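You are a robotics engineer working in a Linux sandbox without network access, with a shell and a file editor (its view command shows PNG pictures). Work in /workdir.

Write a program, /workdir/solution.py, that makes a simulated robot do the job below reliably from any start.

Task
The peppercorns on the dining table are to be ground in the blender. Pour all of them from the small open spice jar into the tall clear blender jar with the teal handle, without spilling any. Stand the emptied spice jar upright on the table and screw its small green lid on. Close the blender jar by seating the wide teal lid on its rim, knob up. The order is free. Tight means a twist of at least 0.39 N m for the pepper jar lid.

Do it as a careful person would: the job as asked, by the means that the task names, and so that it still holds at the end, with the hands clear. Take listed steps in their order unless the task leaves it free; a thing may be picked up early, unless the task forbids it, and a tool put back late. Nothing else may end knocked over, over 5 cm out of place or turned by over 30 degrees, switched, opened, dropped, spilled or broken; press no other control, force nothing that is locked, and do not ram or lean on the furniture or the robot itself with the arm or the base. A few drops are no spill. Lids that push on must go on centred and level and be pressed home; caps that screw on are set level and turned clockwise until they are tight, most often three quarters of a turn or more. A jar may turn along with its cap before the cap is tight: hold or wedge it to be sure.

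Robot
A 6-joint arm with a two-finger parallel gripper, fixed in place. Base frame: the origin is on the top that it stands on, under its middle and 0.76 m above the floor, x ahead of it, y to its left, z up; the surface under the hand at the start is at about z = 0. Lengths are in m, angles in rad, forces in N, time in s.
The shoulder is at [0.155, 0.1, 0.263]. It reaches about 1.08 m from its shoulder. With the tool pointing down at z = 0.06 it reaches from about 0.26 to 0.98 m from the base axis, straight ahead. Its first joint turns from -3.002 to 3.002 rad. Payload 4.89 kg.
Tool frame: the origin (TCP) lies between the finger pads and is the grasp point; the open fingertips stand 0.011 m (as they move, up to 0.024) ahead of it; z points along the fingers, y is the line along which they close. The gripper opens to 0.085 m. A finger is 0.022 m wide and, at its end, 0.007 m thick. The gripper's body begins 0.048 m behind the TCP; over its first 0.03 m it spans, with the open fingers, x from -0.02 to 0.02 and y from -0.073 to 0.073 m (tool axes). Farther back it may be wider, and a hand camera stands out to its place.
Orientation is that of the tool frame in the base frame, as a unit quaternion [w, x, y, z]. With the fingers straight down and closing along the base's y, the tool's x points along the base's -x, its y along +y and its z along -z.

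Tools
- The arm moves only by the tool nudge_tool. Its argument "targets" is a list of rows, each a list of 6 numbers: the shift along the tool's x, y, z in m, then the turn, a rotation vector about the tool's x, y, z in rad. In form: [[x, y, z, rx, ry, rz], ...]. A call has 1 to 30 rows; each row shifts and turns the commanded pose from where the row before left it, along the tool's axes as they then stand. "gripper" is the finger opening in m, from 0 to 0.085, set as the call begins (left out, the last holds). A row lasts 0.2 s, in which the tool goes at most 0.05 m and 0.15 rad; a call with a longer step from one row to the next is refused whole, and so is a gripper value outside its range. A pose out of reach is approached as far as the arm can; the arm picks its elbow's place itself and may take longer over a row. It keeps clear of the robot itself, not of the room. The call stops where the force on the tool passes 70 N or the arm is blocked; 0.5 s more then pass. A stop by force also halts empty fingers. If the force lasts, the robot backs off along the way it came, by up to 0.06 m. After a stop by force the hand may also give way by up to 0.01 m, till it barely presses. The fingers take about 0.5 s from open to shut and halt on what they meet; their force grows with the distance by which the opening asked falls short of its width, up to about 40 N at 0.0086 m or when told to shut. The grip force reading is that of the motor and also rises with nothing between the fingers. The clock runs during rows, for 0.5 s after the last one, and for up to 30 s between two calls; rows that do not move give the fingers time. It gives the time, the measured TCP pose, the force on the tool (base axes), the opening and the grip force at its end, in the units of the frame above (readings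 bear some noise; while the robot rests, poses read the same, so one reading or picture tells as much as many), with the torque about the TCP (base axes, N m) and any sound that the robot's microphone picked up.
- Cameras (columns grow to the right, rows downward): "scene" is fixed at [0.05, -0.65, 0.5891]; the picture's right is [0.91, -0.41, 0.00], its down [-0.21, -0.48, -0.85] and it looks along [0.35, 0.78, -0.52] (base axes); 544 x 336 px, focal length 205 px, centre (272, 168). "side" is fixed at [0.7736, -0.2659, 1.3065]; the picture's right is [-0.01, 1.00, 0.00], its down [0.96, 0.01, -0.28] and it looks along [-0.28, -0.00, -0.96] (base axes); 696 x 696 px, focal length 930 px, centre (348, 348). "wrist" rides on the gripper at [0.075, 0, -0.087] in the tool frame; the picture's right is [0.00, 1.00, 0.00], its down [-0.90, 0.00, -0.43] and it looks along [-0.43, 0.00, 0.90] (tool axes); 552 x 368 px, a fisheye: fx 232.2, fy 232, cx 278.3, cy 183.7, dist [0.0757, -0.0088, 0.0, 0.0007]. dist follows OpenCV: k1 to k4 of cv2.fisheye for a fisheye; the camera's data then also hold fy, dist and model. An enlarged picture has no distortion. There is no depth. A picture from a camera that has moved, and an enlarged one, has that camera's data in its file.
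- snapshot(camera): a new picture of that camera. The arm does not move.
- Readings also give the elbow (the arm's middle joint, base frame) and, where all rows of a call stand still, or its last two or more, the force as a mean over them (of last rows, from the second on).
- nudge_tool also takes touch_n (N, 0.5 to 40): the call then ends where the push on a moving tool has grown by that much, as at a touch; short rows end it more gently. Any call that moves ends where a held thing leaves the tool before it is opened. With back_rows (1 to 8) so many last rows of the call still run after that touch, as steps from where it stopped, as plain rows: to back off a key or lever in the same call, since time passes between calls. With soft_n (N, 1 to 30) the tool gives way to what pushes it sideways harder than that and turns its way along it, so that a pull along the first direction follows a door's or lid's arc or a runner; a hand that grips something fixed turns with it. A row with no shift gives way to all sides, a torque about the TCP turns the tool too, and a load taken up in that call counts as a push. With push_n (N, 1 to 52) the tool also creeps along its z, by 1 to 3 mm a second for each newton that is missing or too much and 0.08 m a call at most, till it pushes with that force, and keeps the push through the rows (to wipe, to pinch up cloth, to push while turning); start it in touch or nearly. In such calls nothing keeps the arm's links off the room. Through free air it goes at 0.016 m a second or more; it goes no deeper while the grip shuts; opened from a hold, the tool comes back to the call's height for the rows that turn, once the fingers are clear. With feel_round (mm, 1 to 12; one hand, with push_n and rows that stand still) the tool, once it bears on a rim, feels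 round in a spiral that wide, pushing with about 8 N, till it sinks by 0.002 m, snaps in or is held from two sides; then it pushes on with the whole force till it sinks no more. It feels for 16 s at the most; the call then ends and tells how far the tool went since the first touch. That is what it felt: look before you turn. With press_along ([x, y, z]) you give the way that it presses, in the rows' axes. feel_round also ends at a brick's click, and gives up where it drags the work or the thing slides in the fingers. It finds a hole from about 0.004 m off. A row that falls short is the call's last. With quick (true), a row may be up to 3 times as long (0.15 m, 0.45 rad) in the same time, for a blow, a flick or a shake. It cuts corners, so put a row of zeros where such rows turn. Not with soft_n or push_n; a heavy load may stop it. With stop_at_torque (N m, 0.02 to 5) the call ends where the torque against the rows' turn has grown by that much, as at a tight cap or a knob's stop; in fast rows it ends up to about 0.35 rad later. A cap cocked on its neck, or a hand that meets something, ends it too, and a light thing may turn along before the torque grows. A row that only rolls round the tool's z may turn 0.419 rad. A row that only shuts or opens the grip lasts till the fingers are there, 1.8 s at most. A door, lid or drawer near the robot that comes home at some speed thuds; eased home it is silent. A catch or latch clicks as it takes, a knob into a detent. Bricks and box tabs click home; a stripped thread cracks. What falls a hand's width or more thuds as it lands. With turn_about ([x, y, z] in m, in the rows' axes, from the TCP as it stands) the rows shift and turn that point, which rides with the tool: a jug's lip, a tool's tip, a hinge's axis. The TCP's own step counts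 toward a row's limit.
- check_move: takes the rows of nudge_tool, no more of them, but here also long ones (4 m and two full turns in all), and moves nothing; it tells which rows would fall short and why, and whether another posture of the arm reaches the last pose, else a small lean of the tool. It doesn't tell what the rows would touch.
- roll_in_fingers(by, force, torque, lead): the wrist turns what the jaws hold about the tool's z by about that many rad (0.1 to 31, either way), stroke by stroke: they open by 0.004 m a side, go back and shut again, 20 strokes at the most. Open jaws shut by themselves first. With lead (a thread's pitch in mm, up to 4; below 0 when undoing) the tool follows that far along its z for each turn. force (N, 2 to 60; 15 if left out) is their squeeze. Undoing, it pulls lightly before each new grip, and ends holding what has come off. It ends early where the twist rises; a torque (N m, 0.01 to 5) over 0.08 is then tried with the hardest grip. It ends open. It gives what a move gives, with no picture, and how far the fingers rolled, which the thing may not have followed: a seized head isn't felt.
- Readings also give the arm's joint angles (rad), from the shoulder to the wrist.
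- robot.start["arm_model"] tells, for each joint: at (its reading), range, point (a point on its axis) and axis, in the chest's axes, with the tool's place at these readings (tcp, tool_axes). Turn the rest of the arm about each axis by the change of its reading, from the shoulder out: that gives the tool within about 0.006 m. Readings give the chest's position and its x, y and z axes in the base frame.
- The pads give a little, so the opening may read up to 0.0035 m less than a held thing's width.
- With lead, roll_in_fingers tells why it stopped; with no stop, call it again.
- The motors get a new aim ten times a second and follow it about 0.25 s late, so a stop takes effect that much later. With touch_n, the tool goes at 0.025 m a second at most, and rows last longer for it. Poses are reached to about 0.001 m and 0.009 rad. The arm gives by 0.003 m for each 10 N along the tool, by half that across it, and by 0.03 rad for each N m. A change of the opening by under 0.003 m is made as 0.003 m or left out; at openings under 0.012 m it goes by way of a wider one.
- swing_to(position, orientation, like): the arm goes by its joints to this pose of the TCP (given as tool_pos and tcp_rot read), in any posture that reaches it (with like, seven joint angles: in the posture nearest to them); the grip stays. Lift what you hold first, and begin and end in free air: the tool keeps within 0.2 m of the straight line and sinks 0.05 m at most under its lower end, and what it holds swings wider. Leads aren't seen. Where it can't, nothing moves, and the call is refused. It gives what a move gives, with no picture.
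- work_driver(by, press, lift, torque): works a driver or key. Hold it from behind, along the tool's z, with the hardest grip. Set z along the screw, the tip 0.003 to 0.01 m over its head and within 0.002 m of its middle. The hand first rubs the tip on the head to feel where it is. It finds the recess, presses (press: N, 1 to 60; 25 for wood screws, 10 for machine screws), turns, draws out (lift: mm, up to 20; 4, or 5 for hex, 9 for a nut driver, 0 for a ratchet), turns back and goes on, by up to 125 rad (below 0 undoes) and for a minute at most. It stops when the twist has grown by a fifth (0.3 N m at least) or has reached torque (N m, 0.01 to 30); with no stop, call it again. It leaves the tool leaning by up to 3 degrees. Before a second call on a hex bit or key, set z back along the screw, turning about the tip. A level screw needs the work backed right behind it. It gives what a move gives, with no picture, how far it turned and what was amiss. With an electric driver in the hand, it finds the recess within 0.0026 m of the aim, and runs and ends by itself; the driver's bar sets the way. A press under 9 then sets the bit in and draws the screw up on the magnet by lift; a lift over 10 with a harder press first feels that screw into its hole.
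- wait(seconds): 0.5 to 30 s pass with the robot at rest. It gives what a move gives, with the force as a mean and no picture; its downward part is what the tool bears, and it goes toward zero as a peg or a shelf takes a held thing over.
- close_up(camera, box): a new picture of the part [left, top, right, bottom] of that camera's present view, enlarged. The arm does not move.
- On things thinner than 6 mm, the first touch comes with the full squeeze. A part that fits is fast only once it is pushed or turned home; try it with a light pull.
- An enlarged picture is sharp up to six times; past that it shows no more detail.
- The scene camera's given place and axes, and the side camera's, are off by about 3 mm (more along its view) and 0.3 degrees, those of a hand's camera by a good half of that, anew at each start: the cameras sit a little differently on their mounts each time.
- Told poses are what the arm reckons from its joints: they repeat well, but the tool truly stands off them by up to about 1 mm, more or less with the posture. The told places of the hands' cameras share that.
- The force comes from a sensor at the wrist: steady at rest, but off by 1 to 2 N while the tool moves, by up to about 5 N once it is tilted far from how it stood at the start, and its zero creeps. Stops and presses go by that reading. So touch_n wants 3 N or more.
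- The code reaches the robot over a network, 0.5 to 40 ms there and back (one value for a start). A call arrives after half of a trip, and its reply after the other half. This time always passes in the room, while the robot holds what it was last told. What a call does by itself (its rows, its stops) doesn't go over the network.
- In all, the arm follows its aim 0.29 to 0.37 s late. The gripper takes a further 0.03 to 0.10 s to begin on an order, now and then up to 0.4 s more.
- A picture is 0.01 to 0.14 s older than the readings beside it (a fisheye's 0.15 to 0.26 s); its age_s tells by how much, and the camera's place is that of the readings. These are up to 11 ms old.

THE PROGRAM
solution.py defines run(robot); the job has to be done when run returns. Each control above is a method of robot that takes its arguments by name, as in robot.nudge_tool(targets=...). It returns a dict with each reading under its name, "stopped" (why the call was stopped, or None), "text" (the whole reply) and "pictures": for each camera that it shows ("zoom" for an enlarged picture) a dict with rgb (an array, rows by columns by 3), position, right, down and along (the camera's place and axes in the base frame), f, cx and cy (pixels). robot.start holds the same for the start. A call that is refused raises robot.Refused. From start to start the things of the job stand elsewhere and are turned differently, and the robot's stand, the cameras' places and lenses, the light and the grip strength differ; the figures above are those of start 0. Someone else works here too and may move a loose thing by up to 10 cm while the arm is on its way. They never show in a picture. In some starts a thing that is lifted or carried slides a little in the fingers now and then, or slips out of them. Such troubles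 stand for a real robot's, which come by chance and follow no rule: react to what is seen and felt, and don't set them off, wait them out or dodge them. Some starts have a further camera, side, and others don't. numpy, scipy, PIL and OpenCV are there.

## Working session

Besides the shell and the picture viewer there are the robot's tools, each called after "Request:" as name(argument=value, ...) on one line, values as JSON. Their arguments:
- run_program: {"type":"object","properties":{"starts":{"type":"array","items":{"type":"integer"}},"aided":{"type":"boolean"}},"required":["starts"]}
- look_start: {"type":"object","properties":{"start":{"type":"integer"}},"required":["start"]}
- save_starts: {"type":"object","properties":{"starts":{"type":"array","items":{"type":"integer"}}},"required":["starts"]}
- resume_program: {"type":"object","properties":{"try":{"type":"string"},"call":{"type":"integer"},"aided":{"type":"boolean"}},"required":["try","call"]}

Start 0 reads:
clock: 0.0
tool_pos: [0.4473, -0.1861, 0.5232]
tcp_rot: [-0.001, 0.0, 1.0, 0.0]
wrist_force: [0.0, 0.0, 0.0]
ft_torque: [0.0, 0.0, 0.0]
gripper_width: 0.0852
grasp_force: 0.0
joint angles: [-0.764, -0.175, 0.0, 1.531, 1.354, 1.573, -0.763]
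elbow: [0.0109, 0.056, 0.682]
chest position: [-0.0, -0.0002, 0.263]
chest axes: [[1.0, 0.0, 0.0], [0.0, 1.0, 0.0], [0.0, 0.0, 1.0]]
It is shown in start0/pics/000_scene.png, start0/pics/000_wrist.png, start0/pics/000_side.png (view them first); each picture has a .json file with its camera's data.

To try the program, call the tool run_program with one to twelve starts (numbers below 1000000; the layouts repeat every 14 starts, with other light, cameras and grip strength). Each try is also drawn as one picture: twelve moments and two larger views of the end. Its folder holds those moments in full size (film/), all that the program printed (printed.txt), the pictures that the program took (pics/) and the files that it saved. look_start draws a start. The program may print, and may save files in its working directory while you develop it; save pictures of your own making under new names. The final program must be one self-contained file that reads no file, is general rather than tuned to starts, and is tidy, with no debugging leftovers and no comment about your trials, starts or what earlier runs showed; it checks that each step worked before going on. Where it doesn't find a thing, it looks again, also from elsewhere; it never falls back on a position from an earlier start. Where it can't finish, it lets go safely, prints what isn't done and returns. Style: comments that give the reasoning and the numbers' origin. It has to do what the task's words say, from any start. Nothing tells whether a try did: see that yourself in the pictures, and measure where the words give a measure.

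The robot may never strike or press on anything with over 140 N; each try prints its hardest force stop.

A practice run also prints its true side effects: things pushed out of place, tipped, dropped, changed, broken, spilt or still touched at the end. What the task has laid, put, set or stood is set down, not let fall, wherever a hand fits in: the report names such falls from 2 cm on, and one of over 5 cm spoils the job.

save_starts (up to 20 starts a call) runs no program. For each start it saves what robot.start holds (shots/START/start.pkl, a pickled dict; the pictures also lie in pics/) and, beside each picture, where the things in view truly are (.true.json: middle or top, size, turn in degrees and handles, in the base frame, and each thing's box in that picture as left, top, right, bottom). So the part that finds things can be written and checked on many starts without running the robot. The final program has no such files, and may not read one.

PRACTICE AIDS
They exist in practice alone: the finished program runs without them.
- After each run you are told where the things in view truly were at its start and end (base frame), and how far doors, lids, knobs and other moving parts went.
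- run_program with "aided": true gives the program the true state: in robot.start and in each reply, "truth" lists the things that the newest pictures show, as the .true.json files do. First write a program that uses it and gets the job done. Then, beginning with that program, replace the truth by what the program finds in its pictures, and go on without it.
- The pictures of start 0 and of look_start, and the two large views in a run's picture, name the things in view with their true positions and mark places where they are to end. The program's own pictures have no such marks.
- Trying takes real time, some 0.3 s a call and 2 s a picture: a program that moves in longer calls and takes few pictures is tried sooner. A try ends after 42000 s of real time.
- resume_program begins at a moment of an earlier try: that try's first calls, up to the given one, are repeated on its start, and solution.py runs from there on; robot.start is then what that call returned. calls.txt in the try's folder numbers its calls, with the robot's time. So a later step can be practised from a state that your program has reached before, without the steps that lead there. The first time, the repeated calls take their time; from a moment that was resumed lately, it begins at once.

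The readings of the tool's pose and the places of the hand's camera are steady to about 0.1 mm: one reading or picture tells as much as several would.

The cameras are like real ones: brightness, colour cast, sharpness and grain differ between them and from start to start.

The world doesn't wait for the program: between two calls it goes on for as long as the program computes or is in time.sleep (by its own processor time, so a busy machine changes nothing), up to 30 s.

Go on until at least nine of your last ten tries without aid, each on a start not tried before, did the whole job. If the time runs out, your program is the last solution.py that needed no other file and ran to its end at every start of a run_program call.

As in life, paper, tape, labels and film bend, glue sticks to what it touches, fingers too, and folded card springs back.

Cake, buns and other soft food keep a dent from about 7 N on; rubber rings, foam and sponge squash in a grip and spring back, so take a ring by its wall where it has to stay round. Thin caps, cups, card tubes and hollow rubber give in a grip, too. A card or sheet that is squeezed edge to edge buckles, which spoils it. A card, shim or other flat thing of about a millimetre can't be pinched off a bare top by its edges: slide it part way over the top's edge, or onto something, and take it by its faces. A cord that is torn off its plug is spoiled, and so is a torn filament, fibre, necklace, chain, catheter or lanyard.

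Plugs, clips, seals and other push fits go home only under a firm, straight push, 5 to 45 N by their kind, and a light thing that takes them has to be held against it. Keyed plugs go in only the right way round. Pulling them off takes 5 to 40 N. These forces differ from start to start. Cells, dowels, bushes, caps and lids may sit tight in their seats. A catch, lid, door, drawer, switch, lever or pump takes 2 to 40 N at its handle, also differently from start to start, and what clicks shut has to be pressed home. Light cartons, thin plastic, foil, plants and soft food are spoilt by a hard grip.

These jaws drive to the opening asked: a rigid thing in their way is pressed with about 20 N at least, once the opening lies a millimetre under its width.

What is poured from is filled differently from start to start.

```bash
cd /workdir && ls -laR . | head -50 && cat start0/pics/*.json; nproc; free -g; python3 -c "import cv2, scipy, numpy; print(cv2.__version__, scipy.__version__, numpy.__version__)"; python3 --version
```

```text
.:
total 16
drwxr-xr-x  4 agent agent 4096 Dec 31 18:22 .
drwxr-xr-x 22 root  root  4096 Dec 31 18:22 ..
drwxr-xr-x  2 agent agent 4096 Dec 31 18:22 pics
drwxr-xr-x  3 agent agent 4096 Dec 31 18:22 start0

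./pics:
total 8
drwxr-xr-x 2 agent agent 4096 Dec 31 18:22 .
drwxr-xr-x 4 agent agent 4096 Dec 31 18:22 ..

./start0:
total 12
drwxr-xr-x 3 agent agent 4096 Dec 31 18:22 .
drwxr-xr-x 4 agent agent 4096 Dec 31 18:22 ..
drwxr-xr-x 2 agent agent 4096 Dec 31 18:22 pics

./start0/pics:
total 1328
drwxr-xr-x 2 agent agent   4096 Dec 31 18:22 .
drwxr-xr-x 3 agent agent   4096 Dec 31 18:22 ..
-rw-r--r-- 1 agent agent    193 Jan  1  1970 000_scene.json
-rw-r--r-- 1 agent agent 338671 Jan  1  1970 000_scene.png
-rw-r--r-- 1 agent agent    196 Jan  1  1970 000_side.json
-rw-r--r-- 1 agent agent 669076 Jan  1  1970 000_side.png
-rw-r--r-- 1 agent agent    269 Jan  1  1970 000_wrist.json
-rw-r--r-- 1 agent agent 325992 Jan  1  1970 000_wrist.png
{"position": [0.05, -0.65, 0.5891], "right": [0.9136, -0.4067, 0.0], "down": [-0.2119, -0.476, -0.8535], "along": [0.3472, 0.7797, -0.521], "f": 204.8, "cx": 272.0, "cy": 168.0, "age_s": 0.046}{"position": [0.7736, -0.2659, 1.3065], "right": [-0.0054, 1.0, 0.0], "down": [0.9602, 0.0052, -0.2793], "along": [-0.2793, -0.0015, -0.9602], "f": 930.2, "cx": 348.0, "cy": 348.0, "age_s": 0.084}{"position": [0.3723, -0.1861, 0.6107], "right": [0.0016, 1.0, -0.002], "down": [0.9042, -0.0006, 0.4271], "along": [0.4271, -0.0025, -0.9042], "f": 232.2, "cx": 278.3, "cy": 183.7, "fy": 232.0, "dist": [0.0757, -0.0088, 0.0, 0.0007], "model": "fisheye", "age_s": 0.16}2
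               total        used        free      shared  buff/cache   available
Mem:               3           0           3           0           0           3
Swap:              0           0           0
4.12.0 1.16.1 2.3.5
Python 3.13.15
```

View /workdir/start0/pics/000_scene.png

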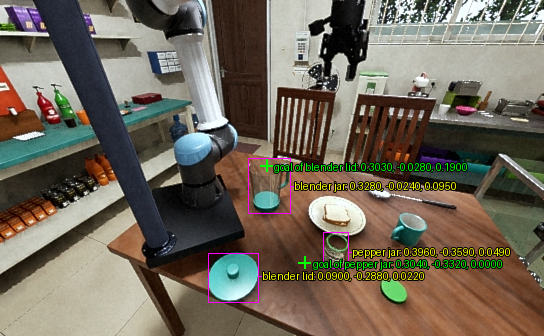

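View /workdir/start0/pics/000_wrist.png

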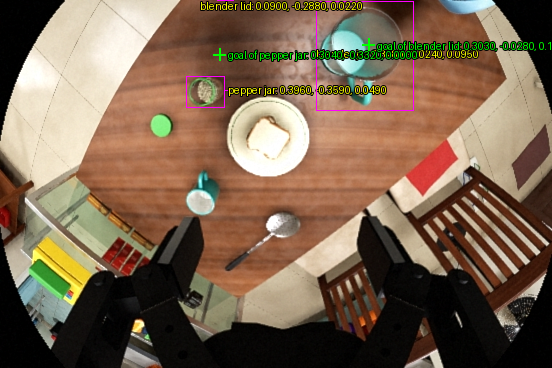

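View /workdir/start0/pics/000_side.png

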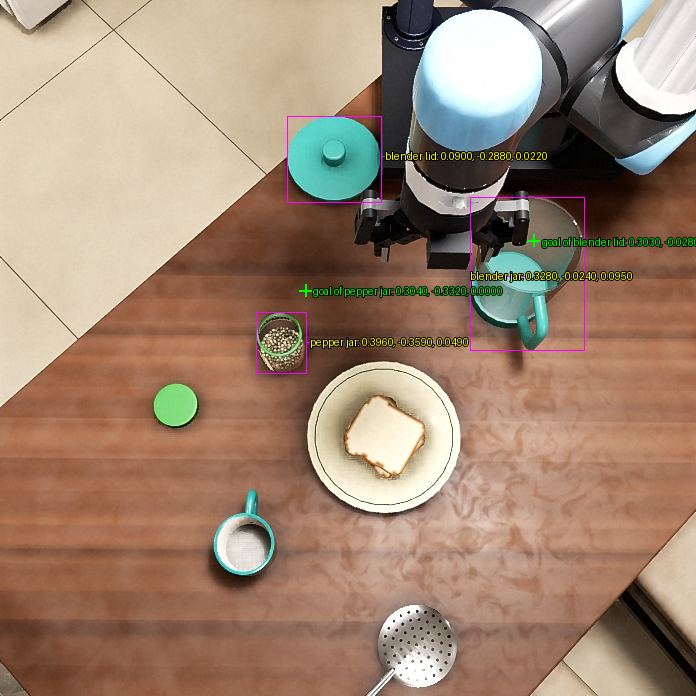

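Request:
save_starts(starts=[0,1,2,3,4,5,6,7,8,9,10,11,12,13])

```text
shots/0: start.pkl, pics/000_scene.true.json, pics/000_wrist.true.json, pics/000_side.true.json
shots/1: start.pkl, pics/000_scene.true.json, pics/000_wrist.true.json, pics/000_side.true.json
shots/2: start.pkl, pics/000_scene.true.json, pics/000_wrist.true.json, pics/000_side.true.json
shots/3: start.pkl, pics/000_scene.true.json, pics/000_wrist.true.json, pics/000_side.true.json
shots/4: start.pkl, pics/000_scene.true.json, pics/000_wrist.true.json, pics/000_side.true.json
shots/5: start.pkl, pics/000_scene.true.json, pics/000_wrist.true.json, pics/000_side.true.json
shots/6: start.pkl, pics/000_scene.true.json, pics/000_wrist.true.json, pics/000_side.true.json
shots/7: start.pkl, pics/000_scene.true.json, pics/000_wrist.true.json, pics/000_side.true.json
shots/8: start.pkl, pics/000_scene.true.json, pics/000_wrist.true.json, pics/000_side.true.json
shots/9: start.pkl, pics/000_scene.true.json, pics/000_wrist.true.json, pics/000_side.true.json
shots/10: start.pkl, pics/000_scene.true.json, pics/000_wrist.true.json, pics/000_side.true.json
shots/11: start.pkl, pics/000_scene.true.json, pics/000_wrist.true.json, pics/000_side.true.json
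shots/12: start.pkl, pics/000_scene.true.json, pics/000_wrist.true.json, pics/000_side.true.json
shots/13: start.pkl, pics/000_scene.true.json, pics/000_wrist.true.json, pics/000_side.true.json
```

```bash
cd /workdir && ls -R shots | head -60; ls pics | head
```

```text
shots:
0
1
10
11
12
13
2
3
4
5
6
7
8
9

shots/0:
pics
start.pkl

shots/0/pics:
000_scene.json
000_scene.png
000_scene.true.json
000_side.json
000_side.png
000_side.true.json
000_wrist.json
000_wrist.png
000_wrist.true.json

shots/1:
pics
start.pkl

shots/1/pics:
000_scene.json
000_scene.png
000_scene.true.json
000_side.json
000_side.png
000_side.true.json
000_wrist.json
000_wrist.png
000_wrist.true.json

shots/10:
pics
start.pkl

shots/10/pics:
000_scene.json
000_scene.png
000_scene.true.json
000_side.json
000_side.png
000_side.true.json
000_wrist.json
000_wrist.png
000_wrist.true.json
```

```bash
cd /workdir && cat shots/0/pics/*.true.json; echo; python3 -c "
import pickle, numpy as np
d=pickle.load(open('shots/0/start.pkl','rb'))
for k,v in d.items():
    if k=='pictures':
        for c,p in v.items():
            print(c,{a:(b.shape if hasattr(b,'shape') and a=='rgb' else b) for a,b in p.items()})
    else: print(k,v)
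"
```

```text
{"time_s": 0.0, "things": [{"name": "pepper jar", "centre": [0.396, -0.359, 0.049], "size": [0.068, 0.068, 0.098], "yaw": -67.0, "tilt": 0, "foot_top_z": [0.0, 0.098], "box": [323, 232, 348, 268]}, {"name": "blender jar", "centre": [0.328, -0.024, 0.095], "size": [0.187, 0.129, 0.19], "yaw": 8.0, "tilt": 0, "foot_top_z": [0.0, 0.19], "handles": [[0.41, -0.012, 0.115]], "box": [248, 158, 290, 213]}, {"name": "dining table", "top": [0.304, -0.332, 0.0], "size": [1.1, 0.26], "yaw": 135.0}, {"name": "blender lid", "centre": [0.09, -0.288, 0.022], "size": [0.144, 0.144, 0.043], "yaw": -129.0, "tilt": 0, "foot_top_z": [0.0, 0.043], "box": [208, 253, 258, 302]}, {"name": "blender jar rim", "top": [0.303, -0.028, 0.19], "size": [0.14, 0.14], "yaw": 8.0}]}{"time_s": 0.0, "things": [{"name": "pepper jar", "centre": [0.396, -0.359, 0.049], "size": [0.068, 0.068, 0.098], "yaw": -67.0, "tilt": 0, "foot_top_z": [0.0, 0.098], "box": [256, 312, 306, 373]}, {"name": "blender jar", "centre": [0.328, -0.024, 0.095], "size": [0.187, 0.129, 0.19], "yaw": 8.0, "tilt": 0, "foot_top_z": [0.0, 0.19], "handles": [[0.41, -0.012, 0.115]], "box": [470, 197, 584, 350]}, {"name": "dining table", "top": [0.304, -0.332, 0.0], "size": [1.1, 0.26], "yaw": 135.0}, {"name": "blender lid", "centre": [0.09, -0.288, 0.022], "size": [0.144, 0.144, 0.043], "yaw": -129.0, "tilt": 0, "foot_top_z": [0.0, 0.043], "box": [287, 116, 381, 202]}, {"name": "blender jar rim", "top": [0.303, -0.028, 0.19], "size": [0.14, 0.14], "yaw": 8.0}]}{"time_s": 0.0, "things": [{"name": "pepper jar", "centre": [0.396, -0.359, 0.049], "size": [0.068, 0.068, 0.098], "yaw": -67.0, "tilt": 0, "foot_top_z": [0.0, 0.098], "box": [186, 76, 224, 107]}, {"name": "blender jar", "centre": [0.328, -0.024, 0.095], "size": [0.187, 0.129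, 0.19], "yaw": 8.0, "tilt": 0, "foot_top_z": [0.0, 0.19], "handles": [[0.41, -0.012, 0.115]], "box": [316, 1, 413, 110]}, {"name": "dining table", "top": [0.304, -0.332, 0.0], "size": [1.1, 0.26], "yaw": 135.0}, {"name": "blender lid", "centre": [0.09, -0.288, 0.022], "size": [0.144, 0.144, 0.043], "yaw": -129.0, "tilt": 0, "foot_top_z": [0.0, 0.043], "box": [200, -59, 266, -1]}, {"name": "blender jar rim", "top": [0.303, -0.028, 0.19], "size": [0.14, 0.14], "yaw": 8.0}]}
stopped None
text clock: 0.0
tool_pos: [0.4473, -0.1861, 0.5232]
tcp_rot: [-0.001, 0.0, 1.0, 0.0]
wrist_force: [0.0, 0.0, 0.0]
ft_torque: [0.0, 0.0, 0.0]
gripper_width: 0.0852
grasp_force: 0.0
joint angles: [-0.764, -0.175, 0.0, 1.531, 1.354, 1.573, -0.763]
elbow: [0.0109, 0.056, 0.682]
chest position: [-0.0, -0.0002, 0.263]
chest axes: [[1.0, 0.0, 0.0], [0.0, 1.0, 0.0], [0.0, 0.0, 1.0]]
clock 0.0
tool_pos [0.4473, -0.1861, 0.5232]
tcp_rot [-0.001, 0.0, 1.0, 0.0]
wrist_force [0.0, 0.0, 0.0]
ft_torque [0.0, 0.0, 0.0]
gripper_width 0.0852
grasp_force 0.0
joint angles [-0.764, -0.175, 0.0, 1.531, 1.354, 1.573, -0.763]
elbow [0.0109, 0.056, 0.682]
chest position [-0.0, -0.0002, 0.263]
chest axes [[1.0, 0.0, 0.0], [0.0, 1.0, 0.0], [0.0, 0.0, 1.0]]
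scene {'position': array([ 0.05  , -0.65  ,  0.5891]), 'right': array([ 0.9136, -0.4067,  0.    ]), 'down': array([-0.2119, -0.476 , -0.8535]), 'along': array([ 0.3472,  0.7797, -0.521 ]), 'f': 204.8, 'cx': 272.0, 'cy': 168.0, 'age_s': 0.046, 'rgb': (336, 544, 3)}
wrist {'position': array([ 0.3723, -0.1861,  0.6107]), 'right': array([ 0.0016,  1.    , -0.002 ]), 'down': array([ 9.042e-01, -6.000e-04,  4.271e-01]), 'along': array([ 0.4271, -0.0025, -0.9042]), 'f': 232.2, 'cx': 278.3, 'cy': 183.7, 'fy': 232.0, 'dist': array([ 0.0757, -0.0088,  0.    ,  0.0007]), 'model': 'fisheye', 'age_s': 0.16, 'rgb': (368, 552, 3)}
side {'position': array([ 0.7736, -0.2659,  1.3065]), 'right': array([-0.0054,  1.    ,  0.    ]), 'down': array([ 0.9602,  0.0052, -0.2793]), 'along': array([-0.2793, -0.0015, -0.9602]), 'f': 930.2, 'cx': 348.0, 'cy': 348.0, 'age_s': 0.084, 'rgb': (696, 696, 3)}
arm_model {'at': [-0.76411, -0.17506, 0.0, 1.5303, 1.35368, 1.57272, -0.76358], 'range': [[-2.96706, 2.96706], [-1.65806, 1.95477], [0.0, 0.0], [0.03491, 2.86234], [-1.15192, 4.76475], [-2.96706, 2.96706], [-3.05433, 3.05433]], 'point': [[0.06, 0.0, 0.0], [0.1555, 0.0996, 0.0], [0.1555, 0.0996, 0.0], [0.0114, 0.0563, 0.4185], [0.2879, -0.2087, 0.5024], [0.3758, -0.117, 0.5024], [0.4477, -0.1862, 0.4022]], 'axis': [[0.0, 0.0, 1.0], [0.6919, 0.722, 0.0], [0.0, 0.0, 0.0], [0.6919, 0.722, 0.0], [-0.6919, -0.722, 0.0], [-0.722, 0.6919, 0.0017], [-0.0025, -0.0002, -1.0]], 'slides': [False, False, False, False, False, False, False], 'tcp': [0.4473, -0.1863, 0.2602], 'tool_axes': [[-1.0, 0.0006, 0.0025], [0.0006, 1.0, -0.0002], [-0.0025, -0.0002, -1.0]]}
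```

```bash
cd /workdir && python3 -c "
import pickle, numpy as np, json, cv2
for s in range(14):
    d=pickle.load(open(f'shots/{s}/start.pkl','rb'))
    print(s, list(d['pictures']), d['tool_pos'], d['tcp_rot'])
    for c,p in d['pictures'].items():
        print('   ',c,p['position'],p['along'],p['f'],p['rgb'].shape)
    t=json.load(open(f'shots/{s}/pics/000_scene.true.json'))
    print(t)
"
```

```text
0 ['scene', 'wrist', 'side'] [0.4473, -0.1861, 0.5232] [-0.001, 0.0, 1.0, 0.0]
    scene [ 0.05   -0.65    0.5891] [ 0.3472  0.7797 -0.521 ] 204.8 (336, 544, 3)
    wrist [ 0.3723 -0.1861  0.6107] [ 0.4271 -0.0025 -0.9042] 232.2 (368, 552, 3)
    side [ 0.7736 -0.2659  1.3065] [-0.2793 -0.0015 -0.9602] 930.2 (696, 696, 3)
{'time_s': 0.0, 'things': [{'name': 'pepper jar', 'centre': [0.396, -0.359, 0.049], 'size': [0.068, 0.068, 0.098], 'yaw': -67.0, 'tilt': 0, 'foot_top_z': [0.0, 0.098], 'box': [323, 232, 348, 268]}, {'name': 'blender jar', 'centre': [0.328, -0.024, 0.095], 'size': [0.187, 0.129, 0.19], 'yaw': 8.0, 'tilt': 0, 'foot_top_z': [0.0, 0.19], 'handles': [[0.41, -0.012, 0.115]], 'box': [248, 158, 290, 213]}, {'name': 'dining table', 'top': [0.304, -0.332, 0.0], 'size': [1.1, 0.26], 'yaw': 135.0}, {'name': 'blender lid', 'centre': [0.09, -0.288, 0.022], 'size': [0.144, 0.144, 0.043], 'yaw': -129.0, 'tilt': 0, 'foot_top_z': [0.0, 0.043], 'box': [208, 253, 258, 302]}, {'name': 'blender jar rim', 'top': [0.303, -0.028, 0.19], 'size': [0.14, 0.14], 'yaw': 8.0}]}
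1 ['scene', 'wrist', 'side'] [0.5562, -0.0674, 0.5545] [0.001, 0.0, 1.0, 0.0]
    scene [0.22  0.5   0.749] [ 0.0499 -0.7963 -0.6028] 229.7 (336, 544, 3)
    wrist [ 0.4812 -0.0675  0.6417] [ 4.308e-01  2.000e-04 -9.024e-01] 232.2 (368, 552, 3)
    side [ 0.2576 -0.4775  1.3738] [ 0.1116  0.2679 -0.957 ] 675.2 (696, 696, 3)
{'time_s': 0.0, 'things': [{'name': 'pepper jar', 'centre': [0.409, -0.437, 0.049], 'size': [0.068, 0.068, 0.098], 'yaw': 135.0, 'tilt': 0, 'foot_top_z': [0.0, 0.098], 'box': [241, 155, 255, 177]}, {'name': 'blender jar', 'centre': [0.408, -0.051, 0.095], 'size': [0.187, 0.129, 0.19], 'yaw': -7.0, 'tilt': 0, 'foot_top_z': [0.0, 0.19], 'handles': [[0.49, -0.061, 0.115]], 'box': [205, 187, 255, 247]}, {'name': 'dining table', 'top': [0.304, -0.332, 0.0], 'size': [1.1, 0.26], 'yaw': 135.0}, {'name': 'blender lid', 'centre': [0.279, -0.357, 0.022], 'size': [0.144, 0.144, 0.043], 'yaw': -175.0, 'tilt': 0, 'foot_top_z': [0.0, 0.043], 'box': [257, 173, 286, 193]}, {'name': 'blender jar rim', 'top': [0.383, -0.047, 0.19], 'size': [0.14, 0.14], 'yaw': -7.0}]}
2 ['scene', 'wrist', 'side'] [0.2838, -0.3799, 0.5462] [0.0, 0.0, 1.0, 0.001]
    scene [ 0.05   -0.65    0.5891] [ 0.5322  0.7293 -0.43  ] 193.3 (336, 544, 3)
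    wrist [ 0.2085 -0.3799  0.6335] [ 4.294e-01  4.000e-04 -9.031e-01] 232.2 (368, 552, 3)
    side [ 0.7087 -0.1887  1.3602] [-0.2372 -0.0503 -0.9702] 871.2 (696, 696, 3)
{'time_s': 0.0, 'things': [{'name': 'pepper jar', 'centre': [0.431, -0.342, 0.049], 'size': [0.068, 0.068, 0.098], 'yaw': 171.0, 'tilt': 0, 'foot_top_z': [0.0, 0.098], 'box': [299, 236, 320, 269]}, {'name': 'blender jar', 'centre': [0.358, 0.029, 0.095], 'size': [0.187, 0.129, 0.19], 'yaw': 64.0, 'tilt': 0, 'foot_top_z': [0.0, 0.19], 'handles': [[0.395, 0.103, 0.115]], 'box': [221, 174, 254, 226]}, {'name': 'dining table', 'top': [0.339, -0.297, 0.0], 'size': [1.1, 0.26], 'yaw': 135.0}, {'name': 'blender lid', 'centre': [0.217, -0.285, 0.022], 'size': [0.144, 0.144, 0.043], 'yaw': 68.0, 'tilt': 0, 'foot_top_z': [0.0, 0.043], 'box': [223, 260, 270, 305]}, {'name': 'blender jar rim', 'top': [0.347, 0.006, 0.19], 'size': [0.14, 0.14], 'yaw': 64.0}]}
3 ['scene', 'wrist', 'side'] [0.4726, 0.0428, 0.5577] [0.0, 0.0, 1.0, 0.0]
    scene [ 0.05  -0.65   0.749] [ 0.196   0.778  -0.5969] 218.7 (336, 544, 3)
    wrist [0.3972 0.043  0.645 ] [ 4.318e-01  4.000e-04 -9.019e-01] 232.2 (368, 552, 3)
    side [ 0.1313 -0.5345  1.3187] [ 0.2544  0.3135 -0.9149] 662.1 (696, 696, 3)
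{'time_s': 0.0, 'things': [{'name': 'pepper jar', 'centre': [0.419, -0.433, 0.049], 'size': [0.068, 0.068, 0.098], 'yaw': 176.0, 'tilt': 0, 'foot_top_z': [0.0, 0.098], 'box': [359, 276, 388, 312]}, {'name': 'blender jar', 'centre': [0.399, -0.076, 0.095], 'size': [0.187, 0.129, 0.19], 'yaw': 91.0, 'tilt': 0, 'foot_top_z': [0.0, 0.19], 'handles': [[0.397, 0.007, 0.115]], 'box': [307, 176, 345, 232]}, {'name': 'dining table', 'top': [0.339, -0.297, 0.0], 'size': [1.1, 0.26], 'yaw': 135.0}, {'name': 'blender lid', 'centre': [0.203, -0.309, 0.022], 'size': [0.144, 0.144, 0.043], 'yaw': 36.0, 'tilt': 0, 'foot_top_z': [0.0, 0.043], 'box': [271, 257, 314, 301]}, {'name': 'blender jar rim', 'top': [0.4, -0.101, 0.19], 'size': [0.14, 0.14], 'yaw': 91.0}]}
4 ['scene', 'wrist', 'side'] [0.5448, 0.0402, 0.481] [0.0, 0.0, 1.0, 0.0]
    scene [ 0.22  -0.65   0.749] [-0.0544  0.7333 -0.6777] 212.0 (336, 544, 3)
    wrist [0.4697 0.0403 0.5679] [ 0.4324  0.     -0.9017] 232.2 (368, 552, 3)
    side [ 0.5737 -0.6072  1.3355] [-0.1212  0.2589 -0.9583] 741.7 (696, 696, 3)
{'time_s': 0.0, 'things': [{'name': 'pepper jar', 'centre': [0.426, -0.371, 0.049], 'size': [0.068, 0.068, 0.098], 'yaw': -174.0, 'tilt': 0, 'foot_top_z': [0.0, 0.098], 'box': [330, 259, 357, 291]}, {'name': 'blender jar', 'centre': [0.418, -0.007, 0.095], 'size': [0.187, 0.129, 0.19], 'yaw': -141.0, 'tilt': 0, 'foot_top_z': [0.0, 0.19], 'handles': [[0.353, -0.058, 0.115]], 'box': [313, 152, 356, 203]}, {'name': 'dining table', 'top': [0.339, -0.297, 0.0], 'size': [1.1, 0.26], 'yaw': 135.0}, {'name': 'blender lid', 'centre': [0.219, -0.229, 0.022], 'size': [0.144, 0.144, 0.043], 'yaw': 49.0, 'tilt': 0, 'foot_top_z': [0.0, 0.043], 'box': [261, 219, 299, 254]}, {'name': 'blender jar rim', 'top': [0.438, 0.009, 0.19], 'size':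 [0.14, 0.14], 'yaw': -141.0}]}
5 ['scene', 'wrist', 'side'] [0.5587, 0.0451, 0.5029] [0.0, 0.0, 1.0, 0.0]
    scene [ 0.05   -0.65    0.7491] [ 0.0594  0.73   -0.6809] 235.6 (336, 544, 3)
    wrist [0.4838 0.0452 0.5903] [ 4.300e-01  6.000e-04 -9.029e-01] 232.2 (368, 552, 3)
    side [ 0.7188 -0.2667  1.3845] [-0.2334  0.0578 -0.9707] 758.8 (696, 696, 3)
{'time_s': 0.0, 'things': [{'name': 'pepper jar', 'centre': [0.453, -0.375, 0.049], 'size': [0.068, 0.068, 0.098], 'yaw': 88.0, 'tilt': 0, 'foot_top_z': [0.0, 0.098], 'box': [382, 255, 416, 289]}, {'name': 'blender jar', 'centre': [0.409, -0.004, 0.095], 'size': [0.187, 0.129, 0.19], 'yaw': 160.0, 'tilt': 0, 'foot_top_z': [0.0, 0.19], 'handles': [[0.331, 0.025, 0.115]], 'box': [326, 147, 381, 202]}, {'name': 'dining table', 'top': [0.304, -0.332, 0.0], 'size': [1.1, 0.26], 'yaw': 135.0}, {'name': 'blender lid', 'centre': [0.222, -0.274, 0.022], 'size': [0.144, 0.144, 0.043], 'yaw': 137.0, 'tilt': 0, 'foot_top_z': [0.0, 0.043], 'box': [293, 232, 336, 273]}, {'name': 'blender jar rim', 'top': [0.433, -0.013, 0.19], 'size': [0.14, 0.14], 'yaw': 160.0}]}
6 ['scene', 'wrist', 'side'] [0.5594, -0.0372, 0.52] [0.0, 0.0, 1.0, 0.0]
    scene [ 0.05   -0.65    0.7491] [ 0.4425  0.637  -0.6312] 204.5 (336, 544, 3)
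    wrist [ 0.484  -0.0369  0.6074] [ 0.4303 -0.0013 -0.9027] 232.2 (368, 552, 3)
    side [ 0.4602 -0.5638  1.3577] [-0.1224  0.2292 -0.9657] 628.8 (696, 696, 3)
{'time_s': 0.0, 'things': [{'name': 'pepper jar', 'centre': [0.298, -0.411, 0.049], 'size': [0.068, 0.068, 0.098], 'yaw': 54.0, 'tilt': 0, 'foot_top_z': [0.0, 0.098], 'box': [281, 252, 302, 282]}, {'name': 'blender jar', 'centre': [0.334, -0.152, 0.095], 'size': [0.187, 0.129, 0.19], 'yaw': 24.0, 'tilt': 0, 'foot_top_z': [0.0, 0.19], 'handles': [[0.409, -0.118, 0.115]], 'box': [236, 179, 273, 234]}, {'name': 'dining table', 'top': [0.304, -0.332, 0.0], 'size': [1.1, 0.26], 'yaw': 135.0}, {'name': 'blender lid', 'centre': [0.143, -0.3, 0.022], 'size': [0.144, 0.144, 0.043], 'yaw': -140.0, 'tilt': 0, 'foot_top_z': [0.0, 0.043], 'box': [215, 250, 257, 293]}, {'name': 'blender jar rim', 'top': [0.31, -0.162, 0.19], 'size': [0.14, 0.14], 'yaw': 24.0}]}
7 ['scene', 'wrist', 'side'] [0.4848, -0.1478, 0.5618] [0.0, 0.0, 1.0, 0.0]
    scene [ 0.05  -0.65   0.749] [ 0.4828  0.61   -0.6283] 234.9 (336, 544, 3)
    wrist [ 0.4097 -0.1477  0.649 ] [ 4.296e-01  3.000e-04 -9.030e-01] 232.2 (368, 552, 3)
    side [ 0.531  -0.4479  1.3757] [-0.1399  0.1754 -0.9745] 589.7 (696, 696, 3)
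{'time_s': 0.0, 'things': [{'name': 'pepper jar', 'centre': [0.462, -0.397, 0.049], 'size': [0.068, 0.068, 0.098], 'yaw': -10.0, 'tilt': 0, 'foot_top_z': [0.0, 0.098], 'box': [310, 231, 333, 261]}, {'name': 'blender jar', 'centre': [0.395, -0.047, 0.095], 'size': [0.187, 0.129, 0.19], 'yaw': -26.0, 'tilt': 0, 'foot_top_z': [0.0, 0.19], 'handles': [[0.469, -0.083, 0.115]], 'box': [220, 160, 269, 215]}, {'name': 'dining table', 'top': [0.304, -0.332, 0.0], 'size': [1.1, 0.26], 'yaw': 135.0}, {'name': 'blender lid', 'centre': [0.281, -0.349, 0.022], 'size': [0.144, 0.144, 0.043], 'yaw': 150.0, 'tilt': 0, 'foot_top_z': [0.0, 0.043], 'box': [248, 252, 293, 297]}, {'name': 'blender jar rim', 'top': [0.372, -0.035, 0.19], 'size': [0.14, 0.14], 'yaw': -26.0}]}
8 ['scene', 'wrist', 'side'] [0.4263, -0.1689, 0.5608] [0.001, 0.001, 1.0, -0.001]
    scene [ 0.22   -0.65    0.7491] [ 0.347   0.6655 -0.6609] 221.8 (336, 544, 3)
    wrist [ 0.3513 -0.1684  0.6481] [ 0.4321 -0.     -0.9018] 232.2 (368, 552, 3)
    side [ 0.7116 -0.5012  1.2924] [-0.2675  0.1828 -0.9461] 585.7 (696, 696, 3)
{'time_s': 0.0, 'things': [{'name': 'pepper jar', 'centre': [0.398, -0.435, 0.049], 'size': [0.068, 0.068, 0.098], 'yaw': 148.0, 'tilt': 0, 'foot_top_z': [0.0, 0.098], 'box': [278, 267, 302, 301]}, {'name': 'blender jar', 'centre': [0.366, -0.173, 0.095], 'size': [0.187, 0.129, 0.19], 'yaw': -23.0, 'tilt': 0, 'foot_top_z': [0.0, 0.19], 'handles': [[0.443, -0.205, 0.115]], 'box': [215, 183, 271, 243]}, {'name': 'dining table', 'top': [0.339, -0.297, 0.0], 'size': [1.1, 0.26], 'yaw': 135.0}, {'name': 'blender lid', 'centre': [0.221, -0.317, 0.022], 'size': [0.144, 0.144, 0.043], 'yaw': -72.0, 'tilt': 0, 'foot_top_z': [0.0, 0.043], 'box': [199, 258, 245, 307]}, {'name': 'blender jar rim', 'top': [0.343,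 -0.163, 0.19], 'size': [0.14, 0.14], 'yaw': -23.0}]}
9 ['scene', 'wrist', 'side'] [0.2908, -0.3348, 0.5348] [0.0, 0.0, 1.0, 0.0]
    scene [ 0.05   -0.65    0.5891] [ 0.4489  0.7624 -0.466 ] 197.4 (336, 544, 3)
    wrist [ 0.2157 -0.335   0.6222] [ 0.4292  0.0013 -0.9032] 232.2 (368, 552, 3)
    side [ 0.5799 -0.0652  1.3875] [-0.1427 -0.147  -0.9788] 721.7 (696, 696, 3)
{'time_s': 0.0, 'things': [{'name': 'pepper jar', 'centre': [0.41, -0.371, 0.049], 'size': [0.068, 0.068, 0.098], 'yaw': -12.0, 'tilt': 0, 'foot_top_z': [0.0, 0.098], 'box': [313, 239, 337, 275]}, {'name': 'blender jar', 'centre': [0.503, -0.1, 0.095], 'size': [0.187, 0.129, 0.19], 'yaw': 33.0, 'tilt': 0, 'foot_top_z': [0.0, 0.19], 'handles': [[0.572, -0.054, 0.115]], 'box': [279, 169, 314, 223]}, {'name': 'dining table', 'top': [0.304, -0.332, 0.0], 'size': [1.1, 0.26], 'yaw': 135.0}, {'name': 'blender lid', 'centre': [0.23, -0.301, 0.022], 'size': [0.144, 0.144, 0.043], 'yaw': 142.0, 'tilt': 0, 'foot_top_z': [0.0, 0.043], 'box': [241, 253, 288, 298]}, {'name': 'blender jar rim', 'top': [0.482, -0.114, 0.19], 'size': [0.14, 0.14], 'yaw': 33.0}]}
10 ['scene', 'wrist', 'side'] [0.349, -0.3446, 0.5415] [0.0, 0.0, 1.0, 0.0]
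    scene [ 0.2205 -0.4996  0.7482] [ 0.4949  0.3708 -0.7859] 181.2 (336, 544, 3)
    wrist [ 0.274  -0.3447  0.6289] [ 4.288e-01  4.000e-04 -9.034e-01] 232.2 (368, 552, 3)
    side [ 0.5822 -0.2305  1.3557] [-0.1877 -0.0735 -0.9795] 824.8 (696, 696, 3)
{'time_s': 0.0, 'things': [{'name': 'pepper jar', 'centre': [0.395, -0.37, 0.049], 'size': [0.068, 0.068, 0.098], 'yaw': 76.0, 'tilt': 0, 'foot_top_z': [0.0, 0.098], 'box': [263, 224, 281, 248]}, {'name': 'blender jar', 'centre': [0.308, -0.077, 0.095], 'size': [0.187, 0.129, 0.19], 'yaw': -69.0, 'tilt': 0, 'foot_top_z': [0.0, 0.19], 'handles': [[0.339, -0.154, 0.115]], 'box': [166, 176, 221, 225]}, {'name': 'dining table', 'top': [0.304, -0.332, 0.0], 'size': [1.1, 0.26], 'yaw': 135.0}, {'name': 'blender lid', 'centre': [0.146, -0.298, 0.022], 'size': [0.144, 0.144, 0.043], 'yaw': 148.0, 'tilt': 0, 'foot_top_z': [0.0, 0.043], 'box': [190, 261, 233, 311]}, {'name': 'blender jar rim', 'top': [0.299, -0.053, 0.19], 'size': [0.14, 0.14], 'yaw': -69.0}]}
11 ['scene', 'wrist', 'side'] [0.4606, 0.1139, 0.5358] [0.0, 0.0, 1.0, 0.0]
    scene [ 0.22   -0.65    0.7491] [-0.0897  0.7069 -0.7016] 202.4 (336, 544, 3)
    wrist [0.3855 0.1139 0.6233] [ 0.4304  0.0013 -0.9027] 232.2 (368, 552, 3)
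    side [ 0.3536 -0.5081  1.3745] [ 0.0068  0.2654 -0.9641] 766.6 (696, 696, 3)
{'time_s': 0.0, 'things': [{'name': 'pepper jar', 'centre': [0.472, -0.339, 0.049], 'size': [0.068, 0.068, 0.098], 'yaw': 104.0, 'tilt': 0, 'foot_top_z': [0.0, 0.098], 'box': [343, 241, 369, 270]}, {'name': 'blender jar', 'centre': [0.446, -0.034, 0.095], 'size': [0.187, 0.129, 0.19], 'yaw': -156.0, 'tilt': 0, 'foot_top_z': [0.0, 0.19], 'handles': [[0.37, -0.067, 0.115]], 'box': [322, 152, 370, 202]}, {'name': 'dining table', 'top': [0.339, -0.297, 0.0], 'size': [1.1, 0.26], 'yaw': 135.0}, {'name': 'blender lid', 'centre': [0.216, -0.281, 0.022], 'size': [0.144, 0.144, 0.043], 'yaw': -9.0, 'tilt': 0, 'foot_top_z': [0.0, 0.043], 'box': [264, 219, 301, 255]}, {'name': 'blender jar rim', 'top': [0.469, -0.023, 0.19], 'size': [0.14, 0.14], 'yaw': -156.0}]}
12 ['scene', 'wrist', 'side'] [0.3144, -0.4642, 0.4654] [0.0, 0.0, 1.0, 0.0]
    scene [ 0.4   -0.65   0.589] [ 0.2905  0.7433 -0.6026] 186.5 (336, 544, 3)
    wrist [ 0.2395 -0.4641  0.5524] [ 4.309e-01 -5.000e-04 -9.024e-01] 232.2 (368, 552, 3)
    side [0.5691 0.0475 1.2929] [-0.1343 -0.3137 -0.94  ] 836.1 (696, 696, 3)
{'time_s': 0.0, 'things': [{'name': 'pepper jar', 'centre': [0.373, -0.346, 0.049], 'size': [0.068, 0.068, 0.098], 'yaw': -45.0, 'tilt': 0, 'foot_top_z': [0.0, 0.098], 'box': [211, 241, 238, 278]}, {'name': 'blender jar', 'centre': [0.256, -0.104, 0.095], 'size': [0.187, 0.129, 0.19], 'yaw': -49.0, 'tilt': 0, 'foot_top_z': [0.0, 0.19], 'handles': [[0.31, -0.166, 0.115]], 'box': [140, 166, 197, 228]}, {'name': 'dining table', 'top': [0.304, -0.332, 0.0], 'size': [1.1, 0.26], 'yaw': 135.0}, {'name': 'blender lid', 'centre': [0.173, -0.258, 0.022], 'size': [0.144, 0.144, 0.043], 'yaw': 51.0, 'tilt': 0, 'foot_top_z': [0.0, 0.043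], 'box': [128, 240, 181, 288]}, {'name': 'blender jar rim', 'top': [0.239, -0.085, 0.19], 'size': [0.14, 0.14], 'yaw': -49.0}]}
13 ['scene', 'wrist', 'side'] [0.4939, -0.0643, 0.5185] [-0.002, 0.002, 1.0, 0.002]
    scene [ 0.05   -0.65    0.5891] [ 0.5057  0.6723 -0.5407] 207.7 (336, 544, 3)
    wrist [ 0.4193 -0.0644  0.6059] [ 4.274e-01  9.000e-04 -9.041e-01] 232.2 (368, 552, 3)
    side [ 0.6258 -0.4059  1.3525] [-0.1987  0.1425 -0.9697] 593.4 (696, 696, 3)
{'time_s': 0.0, 'things': [{'name': 'pepper jar', 'centre': [0.356, -0.374, 0.049], 'size': [0.068, 0.068, 0.098], 'yaw': -57.0, 'tilt': 0, 'foot_top_z': [0.0, 0.098], 'box': [286, 228, 309, 265]}, {'name': 'blender jar', 'centre': [0.333, -0.049, 0.095], 'size': [0.187, 0.129, 0.19], 'yaw': 164.0, 'tilt': 0, 'foot_top_z': [0.0, 0.19], 'handles': [[0.253, -0.027, 0.115]], 'box': [212, 154, 260, 211]}, {'name': 'dining table', 'top': [0.304, -0.332, 0.0], 'size': [1.1, 0.26], 'yaw': 135.0}, {'name': 'blender lid', 'centre': [0.17, -0.288, 0.022], 'size': [0.144, 0.144, 0.043], 'yaw': 65.0, 'tilt': 0, 'foot_top_z': [0.0, 0.043], 'box': [206, 245, 255, 292]}, {'name': 'blender jar rim', 'top': [0.357, -0.056, 0.19], 'size': [0.14, 0.14], 'yaw': 164.0}]}
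```

```bash
cd /workdir && mkdir -p tmp && python3 -c "
import pickle, numpy as np, json, cv2
for cam,cols,sc in (('side',4,0.6),('scene',3,1),('wrist',3,1)):
    ims=[]
    for s in range(14):
        d=pickle.load(open(f'shots/{s}/start.pkl','rb'))
        im=d['pictures'][cam]['rgb'][:,:,::-1].copy()
        im=cv2.resize(im,None,fx=sc,fy=sc,interpolation=cv2.INTER_AREA)
        cv2.putText(im,str(s),(5,25),0,0.9,(0,0,255),2)
        ims.append(im)
    while len(ims)%cols: ims.append(np.zeros_like(ims[0]))
    M=np.vstack([np.hstack(ims[i:i+cols]) for i in range(0,len(ims),cols)])
    cv2.imwrite(f'tmp/m_{cam}.jpg',M,[1,90])
"
```

```text
(no output)
```

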